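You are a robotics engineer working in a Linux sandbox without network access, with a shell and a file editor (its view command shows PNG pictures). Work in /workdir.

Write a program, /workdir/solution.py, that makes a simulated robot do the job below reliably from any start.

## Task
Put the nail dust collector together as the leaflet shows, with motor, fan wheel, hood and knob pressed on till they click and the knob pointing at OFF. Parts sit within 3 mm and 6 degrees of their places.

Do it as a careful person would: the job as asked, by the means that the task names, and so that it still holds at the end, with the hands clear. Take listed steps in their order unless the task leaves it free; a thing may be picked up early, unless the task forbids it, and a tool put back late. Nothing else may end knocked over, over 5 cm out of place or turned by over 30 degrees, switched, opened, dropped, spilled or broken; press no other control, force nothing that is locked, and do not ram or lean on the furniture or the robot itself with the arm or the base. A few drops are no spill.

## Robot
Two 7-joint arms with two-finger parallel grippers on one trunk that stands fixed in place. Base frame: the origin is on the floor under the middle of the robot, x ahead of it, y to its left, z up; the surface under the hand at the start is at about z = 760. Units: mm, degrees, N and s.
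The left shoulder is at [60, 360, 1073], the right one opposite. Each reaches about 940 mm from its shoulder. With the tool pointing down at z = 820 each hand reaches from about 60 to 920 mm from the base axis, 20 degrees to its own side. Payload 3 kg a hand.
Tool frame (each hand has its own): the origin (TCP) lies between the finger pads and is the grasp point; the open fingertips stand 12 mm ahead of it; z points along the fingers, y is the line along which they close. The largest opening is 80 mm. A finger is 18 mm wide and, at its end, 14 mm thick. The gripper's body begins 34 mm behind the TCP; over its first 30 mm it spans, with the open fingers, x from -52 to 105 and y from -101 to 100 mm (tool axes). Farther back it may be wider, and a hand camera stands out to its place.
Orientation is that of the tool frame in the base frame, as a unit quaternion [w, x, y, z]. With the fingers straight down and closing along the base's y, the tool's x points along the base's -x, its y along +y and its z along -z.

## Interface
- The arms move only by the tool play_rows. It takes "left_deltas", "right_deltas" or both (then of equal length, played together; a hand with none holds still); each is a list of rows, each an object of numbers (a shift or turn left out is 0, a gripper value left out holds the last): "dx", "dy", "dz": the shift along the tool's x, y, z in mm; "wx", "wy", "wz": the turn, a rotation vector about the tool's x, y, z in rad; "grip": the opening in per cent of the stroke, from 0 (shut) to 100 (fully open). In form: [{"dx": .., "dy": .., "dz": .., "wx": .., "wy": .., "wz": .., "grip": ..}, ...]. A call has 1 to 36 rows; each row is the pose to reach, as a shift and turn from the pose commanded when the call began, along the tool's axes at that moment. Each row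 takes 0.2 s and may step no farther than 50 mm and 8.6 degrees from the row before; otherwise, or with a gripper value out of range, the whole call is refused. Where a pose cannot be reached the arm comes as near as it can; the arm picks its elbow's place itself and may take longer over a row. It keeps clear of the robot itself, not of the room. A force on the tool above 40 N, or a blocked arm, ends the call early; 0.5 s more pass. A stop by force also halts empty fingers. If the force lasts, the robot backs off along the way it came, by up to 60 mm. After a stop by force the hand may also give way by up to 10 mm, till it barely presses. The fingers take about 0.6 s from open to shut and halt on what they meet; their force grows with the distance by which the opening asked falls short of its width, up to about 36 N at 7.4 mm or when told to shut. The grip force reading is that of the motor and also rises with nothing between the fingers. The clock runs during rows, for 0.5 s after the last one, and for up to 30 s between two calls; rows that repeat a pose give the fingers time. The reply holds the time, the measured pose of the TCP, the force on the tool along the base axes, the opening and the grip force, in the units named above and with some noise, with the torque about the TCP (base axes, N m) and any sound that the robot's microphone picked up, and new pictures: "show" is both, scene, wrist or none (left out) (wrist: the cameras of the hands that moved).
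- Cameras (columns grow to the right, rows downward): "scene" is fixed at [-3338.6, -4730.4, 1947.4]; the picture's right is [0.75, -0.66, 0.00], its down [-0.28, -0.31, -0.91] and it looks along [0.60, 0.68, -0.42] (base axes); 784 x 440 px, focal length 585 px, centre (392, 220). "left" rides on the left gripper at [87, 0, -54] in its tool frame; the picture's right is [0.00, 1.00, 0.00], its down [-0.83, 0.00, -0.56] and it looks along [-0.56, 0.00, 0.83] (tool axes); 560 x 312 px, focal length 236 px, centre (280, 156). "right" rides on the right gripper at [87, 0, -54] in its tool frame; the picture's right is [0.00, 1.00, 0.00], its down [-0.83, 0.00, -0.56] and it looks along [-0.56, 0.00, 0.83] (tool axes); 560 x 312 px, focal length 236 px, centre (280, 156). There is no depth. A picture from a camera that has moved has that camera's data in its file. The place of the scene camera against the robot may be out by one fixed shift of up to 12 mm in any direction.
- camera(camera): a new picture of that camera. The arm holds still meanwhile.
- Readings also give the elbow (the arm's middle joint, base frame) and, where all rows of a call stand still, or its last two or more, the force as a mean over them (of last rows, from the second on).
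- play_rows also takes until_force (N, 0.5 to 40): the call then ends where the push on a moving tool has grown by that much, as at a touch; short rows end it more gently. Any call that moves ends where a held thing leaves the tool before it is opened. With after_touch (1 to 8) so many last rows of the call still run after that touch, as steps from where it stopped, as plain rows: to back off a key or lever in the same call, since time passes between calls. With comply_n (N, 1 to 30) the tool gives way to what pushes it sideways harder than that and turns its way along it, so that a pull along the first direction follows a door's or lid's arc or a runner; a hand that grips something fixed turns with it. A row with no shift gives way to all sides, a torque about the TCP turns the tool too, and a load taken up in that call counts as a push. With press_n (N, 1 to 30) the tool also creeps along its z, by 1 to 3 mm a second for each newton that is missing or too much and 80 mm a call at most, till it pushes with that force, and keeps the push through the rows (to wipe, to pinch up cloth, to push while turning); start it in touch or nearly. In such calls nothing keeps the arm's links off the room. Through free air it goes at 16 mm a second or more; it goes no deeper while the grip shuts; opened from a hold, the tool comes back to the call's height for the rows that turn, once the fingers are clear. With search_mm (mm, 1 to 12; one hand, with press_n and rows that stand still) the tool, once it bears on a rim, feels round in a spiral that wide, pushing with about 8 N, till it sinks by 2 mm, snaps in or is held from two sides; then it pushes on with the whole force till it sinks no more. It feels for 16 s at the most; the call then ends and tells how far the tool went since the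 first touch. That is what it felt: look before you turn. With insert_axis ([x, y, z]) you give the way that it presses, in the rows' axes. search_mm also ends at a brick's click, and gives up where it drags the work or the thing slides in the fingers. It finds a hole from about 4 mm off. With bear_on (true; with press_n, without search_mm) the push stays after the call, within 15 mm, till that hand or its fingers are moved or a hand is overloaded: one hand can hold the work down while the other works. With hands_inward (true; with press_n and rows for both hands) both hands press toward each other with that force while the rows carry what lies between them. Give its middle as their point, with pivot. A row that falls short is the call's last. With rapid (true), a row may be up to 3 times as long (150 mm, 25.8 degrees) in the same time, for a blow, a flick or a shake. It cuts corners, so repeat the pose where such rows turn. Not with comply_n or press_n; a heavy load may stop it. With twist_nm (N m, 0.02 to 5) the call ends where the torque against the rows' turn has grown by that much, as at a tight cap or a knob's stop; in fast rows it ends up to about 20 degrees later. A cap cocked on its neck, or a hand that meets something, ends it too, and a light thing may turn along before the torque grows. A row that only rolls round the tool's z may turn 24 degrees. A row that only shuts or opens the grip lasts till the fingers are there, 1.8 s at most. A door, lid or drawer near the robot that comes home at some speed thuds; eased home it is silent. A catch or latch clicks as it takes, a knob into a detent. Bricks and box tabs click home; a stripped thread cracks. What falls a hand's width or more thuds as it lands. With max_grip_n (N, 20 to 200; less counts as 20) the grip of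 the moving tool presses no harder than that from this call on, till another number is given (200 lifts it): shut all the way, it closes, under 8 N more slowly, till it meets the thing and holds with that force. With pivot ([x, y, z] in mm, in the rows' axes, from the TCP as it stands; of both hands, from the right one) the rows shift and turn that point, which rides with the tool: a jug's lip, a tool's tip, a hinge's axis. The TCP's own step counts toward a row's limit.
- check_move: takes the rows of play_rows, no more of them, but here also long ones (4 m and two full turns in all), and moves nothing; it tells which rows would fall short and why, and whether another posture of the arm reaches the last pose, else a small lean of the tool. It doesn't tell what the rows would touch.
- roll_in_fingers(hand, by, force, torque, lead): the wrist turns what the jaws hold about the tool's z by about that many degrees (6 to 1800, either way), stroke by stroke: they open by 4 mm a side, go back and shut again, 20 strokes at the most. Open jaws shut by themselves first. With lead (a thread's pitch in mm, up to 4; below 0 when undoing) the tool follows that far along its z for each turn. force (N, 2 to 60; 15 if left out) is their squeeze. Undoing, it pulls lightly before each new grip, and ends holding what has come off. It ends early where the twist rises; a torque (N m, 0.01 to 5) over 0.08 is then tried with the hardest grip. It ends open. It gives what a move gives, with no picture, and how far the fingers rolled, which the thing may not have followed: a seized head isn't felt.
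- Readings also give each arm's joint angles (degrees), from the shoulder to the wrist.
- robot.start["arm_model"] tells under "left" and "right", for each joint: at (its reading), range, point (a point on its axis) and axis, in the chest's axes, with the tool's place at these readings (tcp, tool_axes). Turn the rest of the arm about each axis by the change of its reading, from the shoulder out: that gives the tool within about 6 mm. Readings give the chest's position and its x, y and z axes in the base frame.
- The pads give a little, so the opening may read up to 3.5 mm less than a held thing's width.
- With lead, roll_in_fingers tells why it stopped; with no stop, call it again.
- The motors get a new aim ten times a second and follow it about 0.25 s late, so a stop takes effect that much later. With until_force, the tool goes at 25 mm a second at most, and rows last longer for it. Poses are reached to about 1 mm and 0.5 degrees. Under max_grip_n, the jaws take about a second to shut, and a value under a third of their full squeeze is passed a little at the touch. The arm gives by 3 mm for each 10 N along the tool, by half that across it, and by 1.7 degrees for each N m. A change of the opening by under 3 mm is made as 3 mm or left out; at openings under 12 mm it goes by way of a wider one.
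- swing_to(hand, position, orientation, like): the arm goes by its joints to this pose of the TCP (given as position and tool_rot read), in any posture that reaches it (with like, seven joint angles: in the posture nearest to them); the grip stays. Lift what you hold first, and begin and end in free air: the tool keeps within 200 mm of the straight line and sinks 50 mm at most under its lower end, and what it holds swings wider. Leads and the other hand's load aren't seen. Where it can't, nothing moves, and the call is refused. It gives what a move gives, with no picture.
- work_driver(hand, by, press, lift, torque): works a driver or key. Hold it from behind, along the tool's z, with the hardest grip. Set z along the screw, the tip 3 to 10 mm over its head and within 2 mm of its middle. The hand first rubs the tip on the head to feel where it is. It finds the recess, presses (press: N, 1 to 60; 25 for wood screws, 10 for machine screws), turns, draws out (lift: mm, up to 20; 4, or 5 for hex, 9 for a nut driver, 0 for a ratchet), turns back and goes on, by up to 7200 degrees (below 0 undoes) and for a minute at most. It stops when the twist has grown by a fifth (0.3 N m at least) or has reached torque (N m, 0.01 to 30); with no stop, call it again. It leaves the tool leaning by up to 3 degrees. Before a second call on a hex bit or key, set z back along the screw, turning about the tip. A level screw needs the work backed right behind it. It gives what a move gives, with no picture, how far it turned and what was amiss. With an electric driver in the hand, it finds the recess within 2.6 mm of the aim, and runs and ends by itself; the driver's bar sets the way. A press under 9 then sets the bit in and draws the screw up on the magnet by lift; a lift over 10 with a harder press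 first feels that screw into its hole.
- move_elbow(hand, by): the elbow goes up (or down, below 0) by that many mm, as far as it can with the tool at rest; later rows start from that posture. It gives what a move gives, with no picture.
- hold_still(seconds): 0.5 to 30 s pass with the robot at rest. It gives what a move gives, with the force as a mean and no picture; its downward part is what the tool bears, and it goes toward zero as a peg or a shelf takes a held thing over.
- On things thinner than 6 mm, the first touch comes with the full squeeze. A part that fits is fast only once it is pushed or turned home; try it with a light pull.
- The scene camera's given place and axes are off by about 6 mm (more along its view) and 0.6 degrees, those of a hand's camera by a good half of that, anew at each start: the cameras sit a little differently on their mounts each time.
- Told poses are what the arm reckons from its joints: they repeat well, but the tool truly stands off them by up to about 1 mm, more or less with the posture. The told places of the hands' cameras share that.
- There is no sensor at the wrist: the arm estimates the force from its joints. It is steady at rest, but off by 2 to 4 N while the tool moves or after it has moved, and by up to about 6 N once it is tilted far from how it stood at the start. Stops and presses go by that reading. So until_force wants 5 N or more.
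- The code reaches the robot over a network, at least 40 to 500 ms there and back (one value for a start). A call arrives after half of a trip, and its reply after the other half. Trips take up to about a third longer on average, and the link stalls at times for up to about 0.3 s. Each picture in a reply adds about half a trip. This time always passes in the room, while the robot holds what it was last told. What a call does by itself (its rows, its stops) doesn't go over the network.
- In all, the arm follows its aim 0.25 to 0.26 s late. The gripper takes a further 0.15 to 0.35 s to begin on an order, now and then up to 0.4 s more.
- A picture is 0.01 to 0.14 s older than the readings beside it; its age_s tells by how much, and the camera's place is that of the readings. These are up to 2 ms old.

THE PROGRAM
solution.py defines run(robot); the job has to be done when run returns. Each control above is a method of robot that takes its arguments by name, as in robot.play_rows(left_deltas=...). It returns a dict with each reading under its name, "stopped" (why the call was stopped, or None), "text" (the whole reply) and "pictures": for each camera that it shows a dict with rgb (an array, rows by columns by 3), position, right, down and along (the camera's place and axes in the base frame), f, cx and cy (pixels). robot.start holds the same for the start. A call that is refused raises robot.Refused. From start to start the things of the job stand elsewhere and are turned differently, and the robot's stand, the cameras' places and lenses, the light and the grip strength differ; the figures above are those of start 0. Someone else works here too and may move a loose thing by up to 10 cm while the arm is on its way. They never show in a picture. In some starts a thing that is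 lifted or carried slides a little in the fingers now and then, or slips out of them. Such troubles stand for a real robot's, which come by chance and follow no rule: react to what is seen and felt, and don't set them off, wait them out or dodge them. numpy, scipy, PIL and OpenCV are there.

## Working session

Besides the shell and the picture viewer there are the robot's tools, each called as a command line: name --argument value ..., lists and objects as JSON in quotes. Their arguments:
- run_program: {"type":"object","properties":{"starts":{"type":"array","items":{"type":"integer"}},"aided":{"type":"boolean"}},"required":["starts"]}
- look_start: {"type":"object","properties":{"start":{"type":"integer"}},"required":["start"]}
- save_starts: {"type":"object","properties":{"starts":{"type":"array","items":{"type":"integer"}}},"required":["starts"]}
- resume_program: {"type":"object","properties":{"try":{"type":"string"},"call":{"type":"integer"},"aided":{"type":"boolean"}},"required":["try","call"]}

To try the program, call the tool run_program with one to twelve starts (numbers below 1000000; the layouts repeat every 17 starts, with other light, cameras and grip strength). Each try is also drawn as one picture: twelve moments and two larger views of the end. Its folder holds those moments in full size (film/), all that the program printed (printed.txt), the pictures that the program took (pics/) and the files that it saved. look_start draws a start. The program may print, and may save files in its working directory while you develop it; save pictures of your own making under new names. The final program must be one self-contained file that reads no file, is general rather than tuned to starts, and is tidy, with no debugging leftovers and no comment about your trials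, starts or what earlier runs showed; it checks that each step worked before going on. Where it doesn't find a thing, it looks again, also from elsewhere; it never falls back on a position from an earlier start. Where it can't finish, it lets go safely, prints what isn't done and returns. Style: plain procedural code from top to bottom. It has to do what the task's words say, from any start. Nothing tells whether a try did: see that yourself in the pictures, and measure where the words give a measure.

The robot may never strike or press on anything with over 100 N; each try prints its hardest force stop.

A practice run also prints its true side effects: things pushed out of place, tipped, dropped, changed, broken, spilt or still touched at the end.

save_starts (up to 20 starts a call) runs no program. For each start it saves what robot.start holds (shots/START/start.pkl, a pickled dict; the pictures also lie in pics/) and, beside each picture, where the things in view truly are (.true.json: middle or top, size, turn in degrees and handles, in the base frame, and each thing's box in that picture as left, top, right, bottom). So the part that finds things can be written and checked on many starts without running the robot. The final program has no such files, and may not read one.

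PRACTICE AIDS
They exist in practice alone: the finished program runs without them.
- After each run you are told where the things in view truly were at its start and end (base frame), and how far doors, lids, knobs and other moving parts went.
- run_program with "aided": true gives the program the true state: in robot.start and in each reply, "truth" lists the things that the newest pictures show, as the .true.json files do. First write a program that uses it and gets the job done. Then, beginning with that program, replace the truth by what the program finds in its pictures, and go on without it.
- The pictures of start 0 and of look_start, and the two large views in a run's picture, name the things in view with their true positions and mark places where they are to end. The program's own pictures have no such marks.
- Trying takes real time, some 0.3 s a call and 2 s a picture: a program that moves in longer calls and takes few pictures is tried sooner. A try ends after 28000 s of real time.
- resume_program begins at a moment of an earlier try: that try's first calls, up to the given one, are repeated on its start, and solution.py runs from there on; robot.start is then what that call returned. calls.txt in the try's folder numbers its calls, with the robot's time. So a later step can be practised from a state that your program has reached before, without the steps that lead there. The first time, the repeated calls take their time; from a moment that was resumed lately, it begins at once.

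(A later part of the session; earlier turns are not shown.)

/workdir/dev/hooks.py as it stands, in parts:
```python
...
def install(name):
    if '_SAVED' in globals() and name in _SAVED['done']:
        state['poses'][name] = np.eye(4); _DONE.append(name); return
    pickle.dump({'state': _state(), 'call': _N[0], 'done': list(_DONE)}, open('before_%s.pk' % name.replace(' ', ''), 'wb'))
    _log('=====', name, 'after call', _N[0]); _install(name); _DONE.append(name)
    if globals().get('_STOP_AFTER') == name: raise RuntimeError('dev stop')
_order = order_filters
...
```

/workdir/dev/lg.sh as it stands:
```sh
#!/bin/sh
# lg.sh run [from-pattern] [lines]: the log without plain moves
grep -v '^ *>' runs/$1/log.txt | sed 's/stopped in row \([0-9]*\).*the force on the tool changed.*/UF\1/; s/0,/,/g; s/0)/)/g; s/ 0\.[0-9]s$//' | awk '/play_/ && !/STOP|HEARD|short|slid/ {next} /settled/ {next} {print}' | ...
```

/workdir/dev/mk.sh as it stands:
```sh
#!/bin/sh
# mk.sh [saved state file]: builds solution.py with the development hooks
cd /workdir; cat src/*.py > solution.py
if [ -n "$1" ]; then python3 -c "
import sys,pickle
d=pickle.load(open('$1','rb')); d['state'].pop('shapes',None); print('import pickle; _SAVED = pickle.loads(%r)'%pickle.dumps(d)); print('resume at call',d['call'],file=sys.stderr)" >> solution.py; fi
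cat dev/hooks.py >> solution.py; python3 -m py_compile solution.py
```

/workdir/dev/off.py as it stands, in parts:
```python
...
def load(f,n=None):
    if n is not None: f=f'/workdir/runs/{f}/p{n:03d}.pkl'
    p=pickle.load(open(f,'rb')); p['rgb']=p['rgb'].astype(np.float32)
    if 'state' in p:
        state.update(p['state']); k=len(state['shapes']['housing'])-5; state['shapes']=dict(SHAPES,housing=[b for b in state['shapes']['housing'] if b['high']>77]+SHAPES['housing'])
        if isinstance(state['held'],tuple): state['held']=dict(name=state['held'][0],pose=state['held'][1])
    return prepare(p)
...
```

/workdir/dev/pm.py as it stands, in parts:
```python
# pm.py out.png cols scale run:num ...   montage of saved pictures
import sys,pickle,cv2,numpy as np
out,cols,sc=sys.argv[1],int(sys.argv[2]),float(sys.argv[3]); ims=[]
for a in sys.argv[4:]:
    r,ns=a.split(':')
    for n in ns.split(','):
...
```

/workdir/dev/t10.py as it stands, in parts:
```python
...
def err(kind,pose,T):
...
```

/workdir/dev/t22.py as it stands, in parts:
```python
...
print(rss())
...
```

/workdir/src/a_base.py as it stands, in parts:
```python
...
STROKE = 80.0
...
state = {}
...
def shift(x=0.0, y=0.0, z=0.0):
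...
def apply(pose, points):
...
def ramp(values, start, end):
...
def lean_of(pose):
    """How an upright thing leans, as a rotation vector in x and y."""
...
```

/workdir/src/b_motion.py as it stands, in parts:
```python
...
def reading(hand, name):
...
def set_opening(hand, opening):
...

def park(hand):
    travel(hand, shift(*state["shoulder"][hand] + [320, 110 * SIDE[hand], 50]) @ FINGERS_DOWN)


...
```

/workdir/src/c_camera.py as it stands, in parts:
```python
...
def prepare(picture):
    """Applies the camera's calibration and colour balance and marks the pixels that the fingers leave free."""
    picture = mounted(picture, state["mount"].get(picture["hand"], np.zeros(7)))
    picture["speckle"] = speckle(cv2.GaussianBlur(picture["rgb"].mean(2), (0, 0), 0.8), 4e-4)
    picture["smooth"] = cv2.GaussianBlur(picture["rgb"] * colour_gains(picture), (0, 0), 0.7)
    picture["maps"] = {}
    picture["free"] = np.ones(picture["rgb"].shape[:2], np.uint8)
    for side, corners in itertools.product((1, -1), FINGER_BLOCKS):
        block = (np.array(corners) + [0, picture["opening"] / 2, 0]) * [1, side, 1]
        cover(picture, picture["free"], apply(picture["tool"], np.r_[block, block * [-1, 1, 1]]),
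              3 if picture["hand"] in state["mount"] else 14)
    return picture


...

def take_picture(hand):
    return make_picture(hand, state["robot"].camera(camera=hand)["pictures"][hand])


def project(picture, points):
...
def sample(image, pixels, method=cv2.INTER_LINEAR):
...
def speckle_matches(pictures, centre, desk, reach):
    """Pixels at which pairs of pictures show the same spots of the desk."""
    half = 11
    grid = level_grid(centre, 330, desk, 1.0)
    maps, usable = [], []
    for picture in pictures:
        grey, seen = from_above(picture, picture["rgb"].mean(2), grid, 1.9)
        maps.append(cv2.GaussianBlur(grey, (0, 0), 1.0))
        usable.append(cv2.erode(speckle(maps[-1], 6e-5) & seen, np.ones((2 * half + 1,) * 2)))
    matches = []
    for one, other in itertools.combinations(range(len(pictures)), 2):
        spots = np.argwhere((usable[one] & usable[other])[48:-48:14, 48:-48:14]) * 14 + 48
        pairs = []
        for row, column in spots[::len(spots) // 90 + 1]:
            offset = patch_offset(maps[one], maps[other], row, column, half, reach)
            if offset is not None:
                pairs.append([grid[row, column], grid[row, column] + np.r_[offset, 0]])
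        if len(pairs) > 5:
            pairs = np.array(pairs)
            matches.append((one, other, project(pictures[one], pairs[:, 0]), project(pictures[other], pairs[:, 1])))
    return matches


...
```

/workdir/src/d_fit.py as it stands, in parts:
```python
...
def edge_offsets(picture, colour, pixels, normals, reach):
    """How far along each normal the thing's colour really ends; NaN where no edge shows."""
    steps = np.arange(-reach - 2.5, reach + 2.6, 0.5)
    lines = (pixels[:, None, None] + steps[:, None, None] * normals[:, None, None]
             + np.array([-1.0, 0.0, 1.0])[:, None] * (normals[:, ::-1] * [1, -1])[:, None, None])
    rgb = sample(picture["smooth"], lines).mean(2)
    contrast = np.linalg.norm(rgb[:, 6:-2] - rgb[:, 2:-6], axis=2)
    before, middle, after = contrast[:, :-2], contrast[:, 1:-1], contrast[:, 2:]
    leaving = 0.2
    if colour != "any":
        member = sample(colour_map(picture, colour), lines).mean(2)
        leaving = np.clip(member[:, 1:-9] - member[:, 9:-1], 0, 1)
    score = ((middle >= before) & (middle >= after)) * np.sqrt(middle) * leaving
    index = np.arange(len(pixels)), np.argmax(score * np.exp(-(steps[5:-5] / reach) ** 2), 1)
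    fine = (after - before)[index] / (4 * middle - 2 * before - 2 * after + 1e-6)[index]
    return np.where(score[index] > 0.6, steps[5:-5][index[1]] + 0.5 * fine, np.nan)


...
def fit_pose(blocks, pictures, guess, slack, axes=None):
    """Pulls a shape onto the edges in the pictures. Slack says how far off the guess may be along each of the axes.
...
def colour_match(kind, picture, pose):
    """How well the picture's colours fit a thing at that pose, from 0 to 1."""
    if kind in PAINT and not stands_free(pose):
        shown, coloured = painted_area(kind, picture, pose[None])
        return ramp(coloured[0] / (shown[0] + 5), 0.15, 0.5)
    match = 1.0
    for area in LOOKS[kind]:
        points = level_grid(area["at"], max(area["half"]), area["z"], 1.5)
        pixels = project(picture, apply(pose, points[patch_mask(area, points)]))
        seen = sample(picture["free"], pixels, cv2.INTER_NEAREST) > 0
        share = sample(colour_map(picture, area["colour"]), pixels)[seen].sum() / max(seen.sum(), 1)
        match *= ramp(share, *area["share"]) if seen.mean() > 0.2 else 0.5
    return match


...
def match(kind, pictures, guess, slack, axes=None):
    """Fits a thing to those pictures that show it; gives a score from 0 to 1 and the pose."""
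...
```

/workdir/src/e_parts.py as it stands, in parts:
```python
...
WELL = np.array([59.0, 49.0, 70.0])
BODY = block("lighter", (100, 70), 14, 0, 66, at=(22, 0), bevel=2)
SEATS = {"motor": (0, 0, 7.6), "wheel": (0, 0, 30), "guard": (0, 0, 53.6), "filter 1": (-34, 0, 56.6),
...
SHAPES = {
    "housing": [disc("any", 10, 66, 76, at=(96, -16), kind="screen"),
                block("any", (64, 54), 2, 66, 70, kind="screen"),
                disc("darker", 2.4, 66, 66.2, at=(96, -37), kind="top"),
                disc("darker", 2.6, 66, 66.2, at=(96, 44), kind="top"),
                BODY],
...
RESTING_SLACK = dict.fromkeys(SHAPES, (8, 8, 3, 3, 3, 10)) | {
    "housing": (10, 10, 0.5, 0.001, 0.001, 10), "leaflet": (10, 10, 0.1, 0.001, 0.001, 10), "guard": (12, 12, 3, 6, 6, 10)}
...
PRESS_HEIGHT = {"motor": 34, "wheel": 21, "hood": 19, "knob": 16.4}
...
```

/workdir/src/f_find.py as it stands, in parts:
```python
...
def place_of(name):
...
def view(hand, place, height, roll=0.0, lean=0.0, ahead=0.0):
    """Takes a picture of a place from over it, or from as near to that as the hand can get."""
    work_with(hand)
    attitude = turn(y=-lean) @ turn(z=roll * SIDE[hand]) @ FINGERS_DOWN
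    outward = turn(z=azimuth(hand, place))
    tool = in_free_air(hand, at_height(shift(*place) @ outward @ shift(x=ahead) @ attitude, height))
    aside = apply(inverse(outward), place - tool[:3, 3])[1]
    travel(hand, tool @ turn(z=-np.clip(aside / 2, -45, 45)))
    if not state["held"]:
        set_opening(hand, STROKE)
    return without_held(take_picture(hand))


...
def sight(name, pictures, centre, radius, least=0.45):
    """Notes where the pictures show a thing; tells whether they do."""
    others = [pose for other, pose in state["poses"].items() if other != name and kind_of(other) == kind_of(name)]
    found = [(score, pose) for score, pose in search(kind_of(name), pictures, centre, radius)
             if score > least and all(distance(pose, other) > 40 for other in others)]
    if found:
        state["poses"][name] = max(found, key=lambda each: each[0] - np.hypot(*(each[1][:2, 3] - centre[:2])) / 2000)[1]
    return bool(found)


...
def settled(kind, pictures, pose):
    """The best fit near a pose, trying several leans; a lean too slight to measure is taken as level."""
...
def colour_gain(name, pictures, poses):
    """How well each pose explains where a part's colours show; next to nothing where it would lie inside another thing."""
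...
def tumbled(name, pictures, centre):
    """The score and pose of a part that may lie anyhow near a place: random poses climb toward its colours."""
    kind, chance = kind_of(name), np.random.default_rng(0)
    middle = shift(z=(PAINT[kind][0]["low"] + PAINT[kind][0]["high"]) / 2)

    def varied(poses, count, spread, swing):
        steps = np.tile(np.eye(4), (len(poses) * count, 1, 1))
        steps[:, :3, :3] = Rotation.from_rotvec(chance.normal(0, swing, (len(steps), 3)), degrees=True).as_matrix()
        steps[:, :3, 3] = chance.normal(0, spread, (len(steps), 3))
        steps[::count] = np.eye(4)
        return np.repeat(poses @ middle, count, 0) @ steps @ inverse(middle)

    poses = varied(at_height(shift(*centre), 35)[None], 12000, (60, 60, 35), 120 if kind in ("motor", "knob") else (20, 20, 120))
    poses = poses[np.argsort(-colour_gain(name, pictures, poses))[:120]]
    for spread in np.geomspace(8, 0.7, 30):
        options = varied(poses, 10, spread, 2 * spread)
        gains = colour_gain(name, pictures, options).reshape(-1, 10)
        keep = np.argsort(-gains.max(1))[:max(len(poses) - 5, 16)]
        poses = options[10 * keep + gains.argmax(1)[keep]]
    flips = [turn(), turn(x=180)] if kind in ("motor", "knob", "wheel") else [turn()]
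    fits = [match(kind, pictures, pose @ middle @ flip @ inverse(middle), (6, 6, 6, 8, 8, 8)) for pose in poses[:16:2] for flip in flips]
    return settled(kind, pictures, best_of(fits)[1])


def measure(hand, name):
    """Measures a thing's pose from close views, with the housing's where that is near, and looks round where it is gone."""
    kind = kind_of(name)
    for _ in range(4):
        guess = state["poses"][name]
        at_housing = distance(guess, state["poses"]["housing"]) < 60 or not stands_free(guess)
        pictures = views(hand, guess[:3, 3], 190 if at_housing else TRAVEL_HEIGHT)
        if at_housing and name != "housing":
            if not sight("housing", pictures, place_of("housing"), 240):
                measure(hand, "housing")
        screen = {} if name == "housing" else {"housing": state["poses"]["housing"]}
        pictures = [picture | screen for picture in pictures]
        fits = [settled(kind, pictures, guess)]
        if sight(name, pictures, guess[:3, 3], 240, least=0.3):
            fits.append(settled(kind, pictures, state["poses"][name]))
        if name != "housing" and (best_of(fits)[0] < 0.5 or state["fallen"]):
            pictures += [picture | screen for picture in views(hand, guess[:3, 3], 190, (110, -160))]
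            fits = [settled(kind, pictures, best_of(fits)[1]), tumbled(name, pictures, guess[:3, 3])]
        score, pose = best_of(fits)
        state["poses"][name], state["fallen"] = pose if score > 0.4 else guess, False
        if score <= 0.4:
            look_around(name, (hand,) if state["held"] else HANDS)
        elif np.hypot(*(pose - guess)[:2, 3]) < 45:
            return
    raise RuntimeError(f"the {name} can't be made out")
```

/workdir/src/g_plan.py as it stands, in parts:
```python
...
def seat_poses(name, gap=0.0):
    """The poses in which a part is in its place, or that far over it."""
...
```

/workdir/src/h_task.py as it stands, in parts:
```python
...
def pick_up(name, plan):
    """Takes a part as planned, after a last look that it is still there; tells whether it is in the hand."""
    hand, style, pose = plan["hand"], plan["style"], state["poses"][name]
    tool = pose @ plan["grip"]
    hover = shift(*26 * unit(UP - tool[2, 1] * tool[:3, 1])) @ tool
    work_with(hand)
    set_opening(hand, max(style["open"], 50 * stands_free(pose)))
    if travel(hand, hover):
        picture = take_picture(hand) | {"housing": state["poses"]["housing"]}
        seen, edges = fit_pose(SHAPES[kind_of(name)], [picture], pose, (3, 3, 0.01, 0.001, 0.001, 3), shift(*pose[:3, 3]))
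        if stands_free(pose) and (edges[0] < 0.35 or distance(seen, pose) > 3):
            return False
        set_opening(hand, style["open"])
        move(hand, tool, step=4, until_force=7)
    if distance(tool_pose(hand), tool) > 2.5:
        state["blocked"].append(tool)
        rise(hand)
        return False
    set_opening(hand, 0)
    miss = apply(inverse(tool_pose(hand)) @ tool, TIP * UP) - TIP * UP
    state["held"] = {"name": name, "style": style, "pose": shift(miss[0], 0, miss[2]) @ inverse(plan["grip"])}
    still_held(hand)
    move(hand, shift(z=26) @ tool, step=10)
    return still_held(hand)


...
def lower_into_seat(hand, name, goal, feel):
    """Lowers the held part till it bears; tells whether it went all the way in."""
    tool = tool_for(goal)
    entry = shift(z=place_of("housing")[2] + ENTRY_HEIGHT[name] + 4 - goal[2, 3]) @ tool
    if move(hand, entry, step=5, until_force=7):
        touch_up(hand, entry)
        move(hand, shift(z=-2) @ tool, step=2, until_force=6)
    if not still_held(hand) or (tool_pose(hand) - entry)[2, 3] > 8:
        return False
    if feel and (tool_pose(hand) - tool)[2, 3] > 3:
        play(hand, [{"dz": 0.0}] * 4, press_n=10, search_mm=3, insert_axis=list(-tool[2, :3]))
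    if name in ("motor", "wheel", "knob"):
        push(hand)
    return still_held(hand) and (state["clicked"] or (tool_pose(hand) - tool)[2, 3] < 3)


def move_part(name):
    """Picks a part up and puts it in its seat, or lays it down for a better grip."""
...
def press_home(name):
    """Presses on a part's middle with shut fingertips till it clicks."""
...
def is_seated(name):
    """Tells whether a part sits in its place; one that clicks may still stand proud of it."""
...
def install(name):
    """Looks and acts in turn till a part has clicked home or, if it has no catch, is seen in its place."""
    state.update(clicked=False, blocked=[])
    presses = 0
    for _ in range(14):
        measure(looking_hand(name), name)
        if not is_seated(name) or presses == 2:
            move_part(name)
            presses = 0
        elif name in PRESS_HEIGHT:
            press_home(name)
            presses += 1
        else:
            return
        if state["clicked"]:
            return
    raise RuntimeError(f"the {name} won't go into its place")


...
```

```bash
cd /workdir; python3 - <<'E'
def sub(f,a,b):
    s=open(f).read(); assert s.count(a)==1,(f,a,s.count(a)); open(f,'w').write(s.replace(a,b))
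sub('src/c_camera.py','''def take_picture(hand):''','''def with_housing(picture):
    """The picture with the housing's pose, and with the rim of its well masked so that no part is fitted to that."""
    housing, usable = state["poses"]["housing"], picture["usable"].copy()
    cv2.polylines(usable, [np.round(project(picture, apply(housing, RIM))).astype(np.int32)], True, 0, 3)
    return picture | {"housing": housing, "usable": usable}


def take_picture(hand):''')
sub('src/c_camera.py','''    picture["free"] = np.ones(picture["rgb"].shape[:2], np.uint8)
''','''    picture["free"], picture["usable"] = np.ones((2, *picture["rgb"].shape[:2]), np.uint8)
''')
sub('src/d_fit.py','''    score = ((middle >= before) & (middle >= after)) * np.sqrt(middle) * leaving
''','''    usable = sample(picture["usable"], lines[:, 5:-5, 1], cv2.INTER_NEAREST)
    score = ((middle >= before) & (middle >= after)) * np.sqrt(middle) * leaving * usable
''')
sub('src/e_parts.py','''BODY = block''','''RIM = [(61, 51, 70), (-61, 51, 70), (-61, -51, 70), (61, -51, 70)]
BODY = block''')
sub('src/f_find.py','''    if found:
        state["poses"][name] = max''','''    for picture in pictures:
        picture["maps"].clear()
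    if found:
        state["poses"][name] = max''')
sub('src/f_find.py','''    poses = poses[np.argsort(-colour_gain(name, pictures, poses))[:120]]
''','''    gains = np.concatenate([colour_gain(name, pictures, batch) for batch in np.split(poses, 12)])
    poses = poses[np.argsort(-gains)[:120]]
''')
sub('src/h_task.py','''picture = take_picture(hand) | {"housing": state["poses"]["housing"]}''','''picture = with_housing(take_picture(hand))''')
E
cat > dev/t23.py <<'E'
exec(open('/workdir/dev/t10.py').read().split("if __name")[0])
import re
for s in (6,7,8,9,11,13,14,15):
    L=open(f'runs/018_start{s}/log.txt').read().split('===== guard')[1].split('< move_part')[1]
    ns=[int(x) for x in re.findall(r' pic(\d+) ',L)][:2]
    P=[load(f'018_start{s}',n) for n in ns]; sight('housing',P,place_of('housing'),240); P=[with_housing(p) for p in P]
    g=state['poses']['guard']; a=settled('guard',P,g); b=match('guard',P,g,(2,2,1.5,1,1,3)); c=match('guard',P,shift(z=16.4)@g,(2,2,.5,1,1,3))
    print(s,ns,*['%.2f %s %s'%(x[0],err('guard',x[1],P[0]['truth']),lean_of(x[1]).round(1)) for x in (a,b,c)])
P=[with_housing(load('018_start5',n)) for n in (25,26,27,28)]
g=seat_poses('motor')[0]
print(fit_pose(SHAPES['motor'],P,g,RESTING_SLACK['motor']),[colour_match('motor',p,g) for p in P])
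ims=[]
for p in P+[load('018_start5',16),load('018_start9',17)]:
    c=project(p,apply(g if len(ims)<4 else p['state']['poses']['motor'],[0,0,12])).astype(int); ims.append(cv2.resize(p['smooth'][c[1]-35:c[1]+35,c[0]-35:c[0]+35].clip(0,255).astype(np.uint8),None,fx=3.5,fy=3.5))
cv2.imwrite('out/a.png',np.hstack(ims)[...,::-1])
E
python3 dev/t23.py
```

```text
6 [29, 30] 0.86 [ 0.75 -0.86 -0.37 -0.32] [0. 0.] 0.86 [ 0.77 -0.89 -0.34 -0.31] [0.1 0. ] 0.12 [ 1.15 -0.67 16.01  1.26] [-0.  0.]
7 [28, 29] 0.70 [ 0.02 -0.14 -0.56  0.27] [-0. -0.] 0.68 [ 0.04  0.18 -0.71  0.18] [-0.5 -0.1] 0.19 [-0.93  0.49 15.93  0.39] [0.2 0.2]
8 [28, 29] 0.73 [-0.07 -0.87 -1.33 -0.5 ] [-0.  0.] 0.74 [-0.01 -0.84 -1.25 -0.51] [-0.1  0.2] 0.14 [-2.21  0.41 15.88  0.08] [0.1 0. ]
9 [29, 30] 0.73 [-0.06 -0.05  0.23  0.09] [0. 0.] 0.74 [ 0.06 -0.12  0.33  0.14] [0.1 0.3] 0.14 [-1.71  0.52 16.7   1.63] [-0.1 -0.4]
11 [28, 29] 0.83 [ 0.6  -0.59  0.79 -0.39] [0. 0.] 0.84 [ 0.71 -0.64  0.85 -0.34] [0.2 0.4] 0.19 [-1.99 -0.16 17.07  1.21] [-0.1  0.2]
13 [32, 33] 0.81 [-0.55 -0.3  -0.74 -0.2 ] [0. 0.] 0.81 [-0.49 -0.43 -0.7  -0.09] [0.3 0.1] 0.19 [ 1.77 -1.89 15.58  0.21] [ 0.  -0.3]
14 [33, 34] 0.84 [-0.46 -0.26  0.3   0.02] [-0.  0.] 0.84 [-0.36 -0.21  0.35  0.02] [-0.1  0.3] 0.21 [ 0.5   1.32 16.7  -0.08] [0.1 0.2]
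15 [28, 29] 0.79 [-0.45 -0.15 -0.12 -0.14] [0. 0.] 0.78 [-0.43 -0.22 -0.1  -0.09] [0.2 0.1] 0.25 [ 2.31  0.54 15.72  0.26] [ 0.1 -0.3]
(array([[ -0.2 ,   0.98,   0.01, 761.33],
       [ -0.98,  -0.2 ,   0.01, -59.55],
       [  0.01,  -0.  ,   1.  , 760.  ],
       [  0.  ,   0.  ,   0.  ,   1.  ]]), array([0.71, 0.76, 0.78, 0.92])) [np.float64(0.07641048388235705), np.float64(0.2730031210819576), np.float64(0.0), np.float64(0.19164642234415197)]
```

View /workdir/out/a.png

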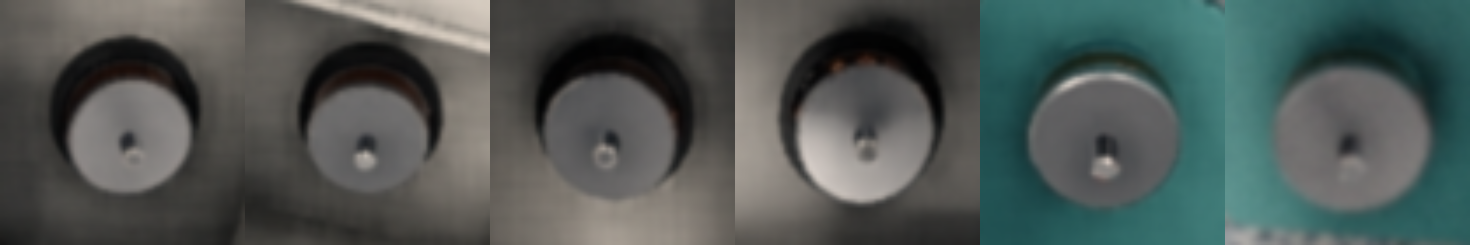

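```bash
cd /workdir; python3 - <<'E'
def sub(f,a,b):
    s=open(f).read(); assert s.count(a)==1,(f,a,s.count(a)); open(f,'w').write(s.replace(a,b))
sub('src/d_fit.py','ramp(coloured[0] / (shown[0] + 5), 0.15, 0.5)','ramp((coloured[0] + 80) / (shown[0] + 80), 0.15, 0.5)')
E
cat > dev/sub.py <<'E'
def sub(f,a,b):
    f='/workdir/src/'+[x for x in __import__('os').listdir('/workdir/src') if x.startswith(f)][0] if len(f)==1 else f
    s=open(f).read(); assert s.count(a)==1,(f,a,s.count(a)); open(f,'w').write(s.replace(a,b))
def cut(f,a,b,new):
    f='/workdir/src/'+[x for x in __import__('os').listdir('/workdir/src') if x.startswith(f)][0] if len(f)==1 else f
    s=open(f).read(); assert s.count(a)==1,(f,a,s.count(a)); i=s.index(a); j=s.index(b,i+1) if b else len(s); open(f,'w').write(s[:i]+new+s[j:])
E
grep -n 'pic\|STOP\|====' runs/017_start7/log.txt | sed -n '17,34p' | cut -c1-150; python3 dev/pm.py out/a.png 2 1.3 017_start7:20,21,22,23
```

```text
38:  #29 pic13 left [659.4, 218.7, 954.1, 0.2, 0.0, -83.0] q [-0.0, 20.0, 14.0, 111.0, -6.0, 50.0, -65.0]
40:  #31 pic14 left [698.6, 209.3, 933.6, -0.0, 0.1, -163.3] q [-9.0, 30.0, 26.0, 101.0, -16.0, 53.0, -140.0]
41:< calibrate (pic9, pic10, pic11, pic12, pic13, pic14) [0.65, 4.1, 3.18, -0.22, -0.23, 0.3, -0.02] 763.86 1.6s
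59:#33 pic15 left [747.7, 333.2, 1094.2, -0.0, -0.3, 42.8] q [6.0, 25.0, -5.0, 81.0, 2.0, 74.0, 44.0]
60:> sight leaflet (pic15) [775.37, 424.03, 770.96] 300 least=0.30
62:===== motor after call 33
68:    #35 pic16 left [623.9, 250.0, 904.6, -0.1, -0.1, 24.2] q [11.0, 18.0, -0.0, 122.0, 0.0, 40.0, 35.0]
70:    #37 pic17 left [625.5, 250.9, 904.0, -0.0, 0.3, -76.4] q [-3.0, 18.0, 14.0, 121.0, -6.0, 41.0, -61.0]
71:    > settled motor (pic16, pic17) [624.7, 250.4, 770.2, -0.9, -0.8, -0.1]
73:    > sight motor (pic16, pic17) [624.67, 250.43, 770.17] 240 least=0.30
75:    > settled motor (pic16, pic17) [624.7, 250.4, 769.9, -1.3, -0.9, 0.2]
80:  > pick_up motor {cost:0.00, hand:left, grip:[0.0, 0.0, 35.0, -0.0, 0.0, -90.0], tip:[0.0, 0.0, 0.0, -0.0, 0.0, 0.0], spot:None}
83:    #40 pic18 left [623.8, 250.5, 826.2, 0.0, -0.2, -89.5] q [-3.0, 28.0, 14.0, 122.0, -12.0, 32.0, -70.0]
84:    fit (pic18) moved [0.1, -0.5, 0.0, -0.0, 0.0, -0.0] [0.81]
89:  < pick_up True 0.1s
92:    #46 t=129.6 play_ l n=8 p (685.50, 120.60, 896.90) F (0.80, 0.00, 1.90) w 0.00 HEARD thud : thud|stopped in row 7 (left hand): the STOP stopped
101:    #49 pic19 left [685.5, 121.2, 903.7, -0.0, 0.2, -86.1] q [6.0, 33.0, 16.0, 99.0, -12.0, 50.0, -58.0]
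103:    #51 pic20 left [685.0, 120.1, 903.8, -0.1, -0.1, 14.1] q [22.0, 32.0, -1.0, 99.0, 1.0, 49.0, 35.0]
```

View /workdir/out/a.png

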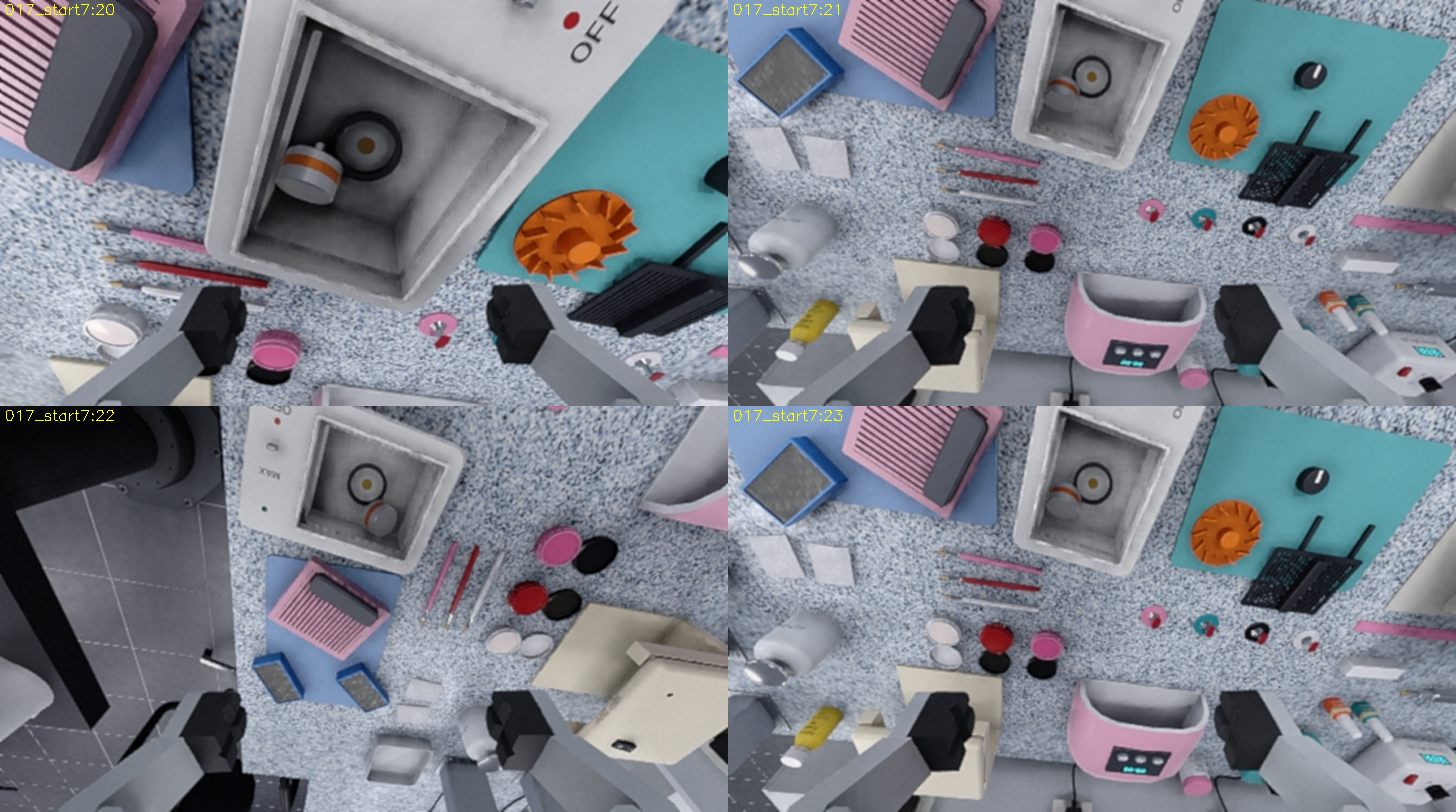

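```bash
cd /workdir; python3 - <<'E'
exec(open('dev/sub.py').read())
sub('f','''        screen = {} if name == "housing" else {"housing": state["poses"]["housing"]}
        pictures = [picture | screen for picture in pictures]
''','''        if name != "housing":
            pictures = [with_housing(picture) for picture in pictures]
''')
sub('f','''        if at_housing and name != "housing":
            if not sight("housing", pictures, place_of("housing"), 240):
                measure(hand, "housing")
        if name != "housing":
''','''        if name != "housing":
            if at_housing and not sight("housing", pictures, place_of("housing"), 240):
                measure(hand, "housing")
''')
sub('f','[picture | screen for picture in views','[with_housing(picture) for picture in views')
cut('h','        if not is_seated(name) or presses == 2:','    raise RuntimeError','''        if is_seated(name) and name not in PRESS_HEIGHT:
            return
        if not is_seated(name) or presses == 2:
            move_part(name)
            presses = 0
        if is_seated(name) and name in PRESS_HEIGHT and not state["clicked"]:
            press_home(name)
            presses += 1
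        if state["clicked"]:
            return
''')
sub('b','''def park(hand):''','''def keep_elbow_up(hand):
    """Brings back an elbow that has wandered sideways over many moves."""
    if abs(reading(hand, "joint angles")[2]) > 35:
        state["readings"].update(state["robot"].move_elbow(hand=hand, by=200))


def park(hand):''')
sub('f','''    if not state["held"]:
        set_opening(hand, STROKE)
''','''    if not state["held"]:
        keep_elbow_up(hand)
        set_opening(hand, STROKE)
''')
E
for s in 6 7 8 9 11 13 14 15; do echo "== $s"; grep -h 'held moved\|look_at_held pic\|HEARD\|lower_into_seat [TF]' runs/018_start$s/log.txt | head -14 | sed 's/^ *//; s/play_.*F (/F (/' | cut -c1-75 | tr '\n' '|' ; echo; done; grep -A32 '> lower_into_seat left motor' runs/018_start13/log.txt | cut -c1-130 | head -30
```

```text
== 6
held moved [-0.0, -0.0, -0.8, -0.0, 0.0, -0.0]|< look_at_held pic19 ERR [0.7, -0.7, -0.1, 0.0] 0.3s|#56 t=136.2 F (-3.20, 2.10, 22.40) w 5.20 HEARD snap : snap|< lower_into_seat True [0.4, 0.0, 7.7, 0.1, 0.1, 90.0] 0.0s|held moved [0.5, -0.0, -0.3, -0.0, 0.0, -0.0]|< look_at_held pic23 ERR [0.3, -0.7, 0.1, 0.0] 0.2s|#83 t=189.9 F (-3.20, 1.80, 24.20) w 20.40 HEARD snap : snap|< lower_into_seat True [-0.1, 0.1, 29.8, 0.1, -0.0, 89.7] 0.0s|held moved [-0.2, 0.2, -1.0, -0.0, -0.0, -0.1]|< look_at_held pic27 ERR [0.5, 0.1, -0.1, -0.5] 0.2s|held moved [0.1, 0.0, 0.2, -0.0, 0.0, -0.0]|< look_at_held pic28 ERR [0.4, 0.1, 0.4, -0.0] 0.2s|< lower_into_seat True [0.3, -0.2, 53.5, -0.0, -0.0, 179.9] 0.0s|
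== 7
held moved [-0.0, -0.1, -1.2, 0.0, 0.0, -0.0]|< look_at_held pic19 ERR [0.4, 0.3, 1.0, -0.0] 0.3s|#55 t=114.5 F (-4.90, 3.10, 25.80) w 5.10 HEARD snap : snap|< lower_into_seat True [0.1, -0.1, 8.8, -0.0, -0.0, -164.9] 0.0s|held moved [0.1, -0.1, 2.2, 0.0, -0.0, -0.0]|< look_at_held pic23 ERR [-0.5, 0.1, 0.7, -0.0] 0.2s|#85 t=169.5 F (-4.60, 3.60, 26.50) w 20.30 HEARD snap : snap|< lower_into_seat True [-0.1, 0.2, 29.8, 0.1, -0.0, -165.0] 0.0s|held moved [-0.1, -0.0, -0.3, -0.0, -0.2, -0.2]|< look_at_held pic27 ERR [0.4, 0.2, -0.1, -0.2] 0.2s|< lower_into_seat True [0.2, -0.1, 53.8, -0.2, 0.1, 179.8] 0.0s|
== 8
held moved [-0.0, 0.0, -0.9, -0.0, 0.0, -0.0]|< look_at_held pic19 ERR [-0.6, -1.1, 0.0, -0.0] 0.3s|#55 t=113.8 F (-8.10, 1.10, 25.20) w 5.20 HEARD snap : snap|< lower_into_seat True [0.6, 0.3, 7.7, -0.1, -0.1, 89.9] 0.0s|held moved [0.4, 0.1, -0.6, -0.0, -0.0, -0.0]|< look_at_held pic23 ERR [-0.5, -0.3, -0.6, -0.0] 0.2s|#82 t=165.3 F (-4.70, 0.20, 23.90) w 20.60 HEARD snap : snap|< lower_into_seat True [0.3, 0.3, 29.3, 0.2, -0.1, 90.0] 0.0s|held moved [0.1, -0.3, -0.8, 0.0, 0.1, 0.5]|< look_at_held pic27 ERR [-0.7, -0.5, -0.7, -0.1] 0.3s|< lower_into_seat True [-0.2, 0.8, 53.5, 0.3, 0.1, -179.7] 0.0s|
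== 9
held moved [-0.0, 0.1, -0.8, -0.0, 0.0, -0.0]|< look_at_held pic19 ERR [0.4, 0.1, 0.5, 0.0] 0.3s|#54 t=127.5 F (-2.80, 0.90, 20.10) w 5.30 HEARD snap : snap|< lower_into_seat True [0.6, 0.4, 8.1, 0.1, -0.1, 89.8] 0.0s|held moved [0.1, -0.2, 0.1, 0.0, -0.0, 0.0]|< look_at_held pic23 ERR [-0.1, 0.3, 0.5, -0.0] 0.2s|#81 t=179.0 F (-2.80, 1.60, 23.20) w 20.50 HEARD snap : snap|< lower_into_seat True [0.3, -0.1, 29.6, -0.1, 0.2, 90.2] 0.0s|held moved [0.1, 0.5, -1.0, -3.4, -0.2, -0.1]|< look_at_held pic27 ERR [0.4, -0.3, 0.3, 0.2] 0.6s|held moved [0.3, -0.9, -0.1, 0.0, -0.1, -0.1]|< look_at_held pic28 ERR [0.8, -0.0, -0.0, 0.3] 0.2s|< lower_into_seat True [-0.1, -0.2, 53.6, 0.0, -0.3, -179.9] 0.0s|
== 11
held moved [-0.0, 0.1, -0.9, -0.0, 0.0, -0.0]|< look_at_held pic19 ERR [0.8, -0.3, 1.2, 0.0] 0.3s|#54 t=111.8 F (-2.90, 3.10, 22.30) w 5.20 HEARD snap : snap|< lower_into_seat True [0.1, 0.4, 7.9, -0.2, -0.3, 89.9] 0.0s|held moved [0.1, -0.1, -0.3, 0.0, -0.0, -0.0]|< look_at_held pic23 ERR [0.2, 0.0, 0.4, -0.0] 0.2s|#80 t=160.7 F (-4.40, 0.40, 22.30) w 20.20 HEARD snap : snap|< lower_into_seat True [0.2, 0.2, 29.8, 0.2, -0.1, 90.2] 0.0s|held moved [-0.7, 0.1, -0.6, -0.0, -0.0, 0.2]|< look_at_held pic27 ERR [0.4, -0.2, 0.5, 0.1] 0.2s|< lower_into_seat True [0.2, 0.6, 53.6, 0.0, 0.0, 180.0] 0.0s|
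== 13
held moved [0.0, -0.1, -0.8, 0.0, 0.0, -0.0]|< look_at_held pic22 ERR [0.1, 0.1, 0.0, -0.0] 0.3s|#63 t=139.1 F (-4.10, 1.20, 19.40) w 5.20 HEARD snap : snap|< lower_into_seat True [0.5, 0.2, 8.0, -0.2, -0.2, 120.1] 0.0s|held moved [-0.1, -0.2, 0.4, 0.0, -0.0, -0.0]|< look_at_held pic26 ERR [0.1, 0.1, 0.0, 0.0] 0.2s|#89 t=190.4 F (-4.70, 2.30, 23.90) w 20.40 HEARD snap : snap|< lower_into_seat True [0.6, 0.4, 30.0, 0.2, -0.1, 90.3] 0.0s|held moved [0.0, 0.1, -1.0, -0.0, 0.0, -0.1]|< look_at_held pic30 ERR [0.7, 0.4, 1.8, -0.0] 0.2s|< lower_into_seat False [0.4, 1.0, 57.8, 0.2, -0.0, 180.0] 0.0s|held moved [-0.0, 0.0, 0.1, 0.0, 0.0, -0.1]|< look_at_held pic31 ERR [0.0, 0.1, 1.1, -0.0] 0.3s|< lower_into_seat True [-1.9, 0.0, 54.6, 1.8, 0.2, 178.5] 0.0s|
== 14
held moved [0.0, -0.0, -0.5, -0.0, 0.0, 0.0]|< look_at_held pic19 ERR [0.7, 0.1, -0.3, 0.0] 0.3s|#54 t=117.1 F (-3.70, 0.00, 21.90) w 5.20 HEARD snap : snap|< lower_into_seat True [0.5, 0.2, 7.4, -0.2, -0.1, 75.0] 0.0s|held moved [0.7, 0.0, -0.2, -0.0, -0.0, -0.0]|< look_at_held pic28 ERR [0.4, -0.4, -0.5, -0.0] 0.2s|#94 t=192.7 F (-6.20, 0.10, 28.40) w 20.40 HEARD snap : snap|< lower_into_seat True [0.0, 0.2, 29.9, 0.2, 0.0, 74.8] 0.0s|held moved [-0.2, -0.0, -0.5, -0.0, 0.2, 0.2]|< look_at_held pic32 ERR [-0.3, 0.0, -0.2, 0.5] 0.3s|< lower_into_seat True [0.5, 0.8, 53.3, 0.2, -0.3, -179.9] 0.0s|held moved [-0.0, 0.2, 0.2, -0.0, 0.0, 0.2]|< look_at_held pic36 ERR [-0.8, -0.7, 6.7, 0.3] 0.2s|< lower_into_seat False [0.1, -0.1, 59.8, -0.0, -0.1, -179.8] 0.0s|
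== 15
held moved [-0.0, 0.1, -0.4, 0.0, 0.0, 0.0]|< look_at_held pic19 ERR [0.3, -0.5, -0.0, -0.0] 0.3s|#54 t=124.8 F (-5.90, 0.50, 21.90) w 5.00 HEARD snap : snap|< lower_into_seat True [0.4, 0.2, 8.1, -0.0, -0.1, 90.2] 0.0s|held moved [-0.2, -0.1, 0.1, 0.0, -0.0, -0.0]|< look_at_held pic23 ERR [-0.8, -0.1, -0.3, -0.0] 0.2s|#83 t=184.6 F (-3.10, 2.30, 19.60) w 20.20 HEARD snap : snap|< lower_into_seat True [0.1, 0.2, 29.0, 0.0, -0.0, 90.1] 0.0s|held moved [-0.6, 0.4, -0.4, -0.0, 0.0, -0.4]|< look_at_held pic27 ERR [-0.5, -0.1, 0.2, 0.0] 0.2s|< lower_into_seat True [-0.1, 0.4, 54.1, -0.0, -0.2, 179.9] 0.0s|
  > lower_into_seat left motor [782.7, 8.1, 769.6, 0.0, 0.0, 26.0] feel=False
    #57 t=128.2 play_ l n=17 until_force=7 p (781.60, 8.90, 815.80) F (0.00, 0.70, -0.80) w 5.20
    #58 t=130.7 play_ l n=8 until_force=6 p (782.60, 8.40, 807.50) F (-1.80, -0.20, 1.10) w 5.20 STOP stopped in row 8 (left hand)
    > push left
      #59 t=132.4 play_ l n=4 p (782.60, 8.40, 807.40) F (-4.20, 1.00, 5.90) w 5.20
      #60 t=134.1 play_ l n=4 p (782.60, 8.30, 807.30) F (-6.80, 2.20, 10.80) w 5.20
      #61 t=135.8 play_ l n=4 p (782.60, 8.40, 807.20) F (-6.30, 1.60, 14.50) w 5.20
      #62 t=137.5 play_ l n=4 p (782.60, 8.40, 807.10) F (-5.50, 0.70, 18.50) w 5.20
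      #63 t=139.1 play_ l n=4 p (782.00, 8.60, 805.80) F (-4.10, 1.20, 19.40) w 5.20 HEARD snap : snap
      #64 t=140.9 play_ l n=4 p (782.00, 8.50, 805.80) F (-2.40, 0.30, 1.10) w 5.20
    < push None 0.0s
  < lower_into_seat True [0.5, 0.2, 8.0, -0.2, -0.2, 120.1] 0.0s
  > let_go left
    #65 t=142.8 play_ l n=3 p (782.00, 8.50, 805.80) F (-1.90, -0.10, 0.90) w 14.20
    #66 t=144.4 play_ l n=4 p (782.00, 8.30, 827.30) F (0.00, 1.70, -1.70) w 14.20
    #67 t=146.1 play_ l n=4 p (782.30, 7.90, 902.60) F (0.70, 1.50, -0.80) w 14.20
  < let_go None 0.0s
< move_part None 0.5s
===== wheel after call 67
> plan_move wheel
< plan_move {cost:2.92, seat cost:2.16, hand:left, grip:[-1.2, 2.2, 29.4, -10.4, -6.0, -60.0], spot:None} 0.1s
> measure left wheel
  #68 t=149.3 play_ l n=11 p (826.30, 175.70, 902.10) F (-0.40, -0.70, -0.10) w 14.20
  #69 t=151.5 play_ l n=3 p (826.30, 175.50, 902.20) F (-0.30, -0.60, -0.20) w 79.60
  #70 pic23 left [826.3, 175.5, 902.2, 0.2, 0.0, 21.3] q [17.0, 58.0, -6.0, 53.0, 6.0, 69.0, 33.0]
  #71 t=156.5 play_ l n=18 p (826.60, 174.60, 902.60) F (-1.00, 0.50, -0.80) w 79.60
  #72 pic24 left [826.6, 174.6, 902.6, -0.0, 0.0, -78.6] q [9.0, 59.0, 9.0, 52.0, -8.0, 70.0, -62.0]
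  > settled wheel (pic23, pic24) [835.2, 172.8, 768.0, -0.2, 0.8, 0.5]
  < settled (0.86, [835.4, 172.5, 768.1, 0.0, 0.0, -0.1]) 0.1s
  > sight wheel (pic23, pic24) [835.22, 172.78, 767.96] 240 least=0.30
```

```bash
cd /workdir; grep -A26 '> lower_into_seat left guard' runs/018_start13/log.txt | cut -c1-220 | head -30; sh dev/lg.sh 018_start14 '===== wheel' 24
```

```text
  > lower_into_seat left guard [782.9, 7.9, 815.7, 0.0, 0.0, 85.9] feel=False
    #109 t=231.3 play_ l n=6 until_force=7 p (765.50, 9.30, 851.90) F (-1.90, 0.20, -1.40) w 13.10
    #110 t=232.6 play_ l n=2 p (766.20, 8.50, 851.70) F (-3.00, 1.70, -0.80) w 13.10
    #111 t=235.6 play_ l n=12 until_force=6 p (767.10, 8.50, 835.90) F (-1.70, -0.40, 0.90) w 13.10 STOP stopped in row 11 (left hand): the force on the tool changed by as much as was asked; the commanded pose now lies o
  < lower_into_seat False [0.4, 1.0, 57.8, 0.2, -0.0, 180.0] 0.0s
  > line_up left guard
    #112 t=237.1 play_ l n=3 p (766.40, 8.90, 877.00) F (-1.00, 0.30, -1.30) w 13.10
    #113 t=238.9 play_ l n=4 p (766.20, 9.20, 873.60) F (-0.40, -1.20, -0.80) w 13.10
    > look_at_held left
      #114 pic31 left [766.2, 9.2, 873.6, -0.6, -6.1, -4.2] q [27.0, 55.0, -0.0, 65.0, -2.0, 55.0, 24.0]
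      held moved [-0.0, 0.0, 0.1, 0.0, 0.0, -0.1]
    < look_at_held pic31 ERR [0.0, 0.1, 1.1, -0.0] 0.3s
    fit (pic31) moved [0.1, 0.1, 0.0, 0.0, 0.0, -0.0] [0.59]
  < line_up [783.0, 7.9, 815.7, 0.0, 0.0, 85.9] [783.0, 7.9, 762.1, 0.0, 0.0, -94.1] ERR [-0.5, 0.5, 0.1, -0.1] 0.3s
  > lower_into_seat left guard [783.0, 7.9, 815.7, 0.0, 0.0, 85.9] feel=True
    #115 t=242.1 play_ l n=6 until_force=7 p (765.80, 9.40, 851.90) F (0.00, -1.30, 0.10) w 13.10
    #116 t=243.4 play_ l n=2 p (766.30, 9.00, 852.00) F (-1.10, 0.40, -0.40) w 13.10
    #117 t=246.8 play_ l n=13 until_force=6 p (767.20, 8.30, 835.10) F (-0.30, 0.70, 0.90) w 13.10 STOP stopped in row 13 (left hand): the force on the tool changed by as much as was asked; the commanded pose now lies on
    #118 t=264.3 play_ l n=4 press_n=10 search_mm=3 insert_axis=[np.float64(0.10479268081850442), np.float64(-0.0003658079798895403), np.float64(0.9944940222200394)] p (765.90, 11.40, 832.20) F (3.40, 0.10, 4.80) w 13.10
  < lower_into_seat True [-1.9, 0.0, 54.6, 1.8, 0.2, 178.5] 0.0s
  > let_go left
    #119 t=266.7 play_ l n=3 p (765.80, 11.30, 832.30) F (1.10, 2.10, -1.10) w 22.10
    #120 t=268.4 play_ l n=4 p (763.80, 12.50, 849.20) F (-2.10, -0.60, -1.80) w 22.10
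    #121 t=269.9 play_ l n=3 p (764.20, 12.10, 902.00) F (0.40, 0.90, -1.30) w 22.10
  < let_go None 0.0s
< move_part None 0.8s
> measure left guard
  #122 t=271.9 play_ l n=6 p (763.50, 16.90, 952.20) F (-0.30, 1.60, -1.30) w 22.10
  #123 t=274.1 play_ l n=3 p (763.50, 16.90, 952.30) F (-0.20, 1.70, -1.40) w 80.00
  #124 pic32 left [763.5, 16.9, 952.3, 0.5, -0.1, 8.7] q [27.0, 54.0, -2.0, 53.0, 1.0, 73.0, 34.0]
===== wheel after call 58
< plan_move {cost:0.0, seat cost:0.0, hand:left, grip:[0., 0., 27.8, -0., 0., -30.0], spot:None}
  #61 pic20 left [678.3, 548.3, 896.6, 0.1, 0.3, -48.2] q [-26., 29., 10., 105., -7., 47., -61.0]
  #63 pic21 left [677.9, 547.7, 896.6, -0.2, -0.2, 52.0] q [-10., 29., -8., 105., 5., 46., 32.0]
  < sight True [678., 547.4, 762.6, -0., 0.3, -0.8] ERR [0.1, -0.6, 0.1, -0.0]
< measure None [678., 547.4, 762.6, -0., 0., -0.9] ERR [0., -0.6, 0.1, 0.0]
< is_seated False
  < plan_move {cost:0.0, seat cost:0.0, hand:left, grip:[0., 0., 27.8, -0., 0., -30.0], spot:None}
    #66 pic22 left [678., 547.7, 817.2, 0., 0.1, -31.0] q [-22., 37., 5., 105., -5., 38., -44.0]
    fit (pic22) moved [-0.3, 0.1, -0., -0., -0., -0.0] [0.01]
  < pick_up False
< move_part None
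< plan_move {cost:0.0, seat cost:0.0, hand:left, grip:[0., 0., 27.8, -0., 0., -30.0], spot:None}
  #70 pic23 left [677.9, 547.3, 896.7, 0.2, 0.2, -48.2] q [-25., 29., 9., 105., -6., 46., -61.0]
  #72 pic24 left [678.1, 547.8, 896.5, -0.3, -0.3, 52.1] q [-9., 29., -8., 105., 6., 46., 31.0]
  < sight True [635.9, 588.5, 762.6, 0., -0., -1.3] ERR [-0.1, -0.5, 0.1, 0.0]
  #74 pic25 left [635.9, 588.2, 896.6, 0.2, 0.1, 56.3] q [-12., 25., -11., 112., 6., 44., 31.0]
  #76 pic26 left [636., 588.6, 896.6, 0., 0.1, -43.0] q [-29., 25., 8., 112., -5., 44., -62.0]
  < sight True [636., 588.6, 762.7, 0.2, 0.2, 1.8] ERR [0.1, -0.5, 0.2, 0.0]
< measure None [636., 588.6, 762.6, 0., 0., -2.9] ERR [0., -0.4, 0.1, 0.0]
< is_seated False
  < plan_move {cost:0.0, seat cost:0.0, hand:left, grip:[0., 0., 27.8, -0., 0., -30.0], spot:None}
    #79 pic27 left [636.8, 588.4, 816.6, -0.2, -0.2, -33.0] q [-27., 34., 5., 111., -4., 35., -52.0]
    fit (pic27) moved [0.3, -0.3, 0., -0., -0., -0.0] [0.81]
```

```bash
cd /workdir; python3 dev/t22.py | tail -4; sed -i 's/insert_axis=list(-tool\[2, :3\])/insert_axis=(-tool[2, :3]).tolist()/' src/h_task.py; sh dev/mk.sh; rm -rf runs/018_start{10,12,16,6,7,8,11,15}/p*.pkl; du -sh runs; df -h . | tail -1
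```

```text
hood True 272 13.4
knob True 291 3.5
291 2.0009729862213135
291 3.66253662109375
2.3G	runs
/dev/vda        252G  4.0G   78G   5% /
```

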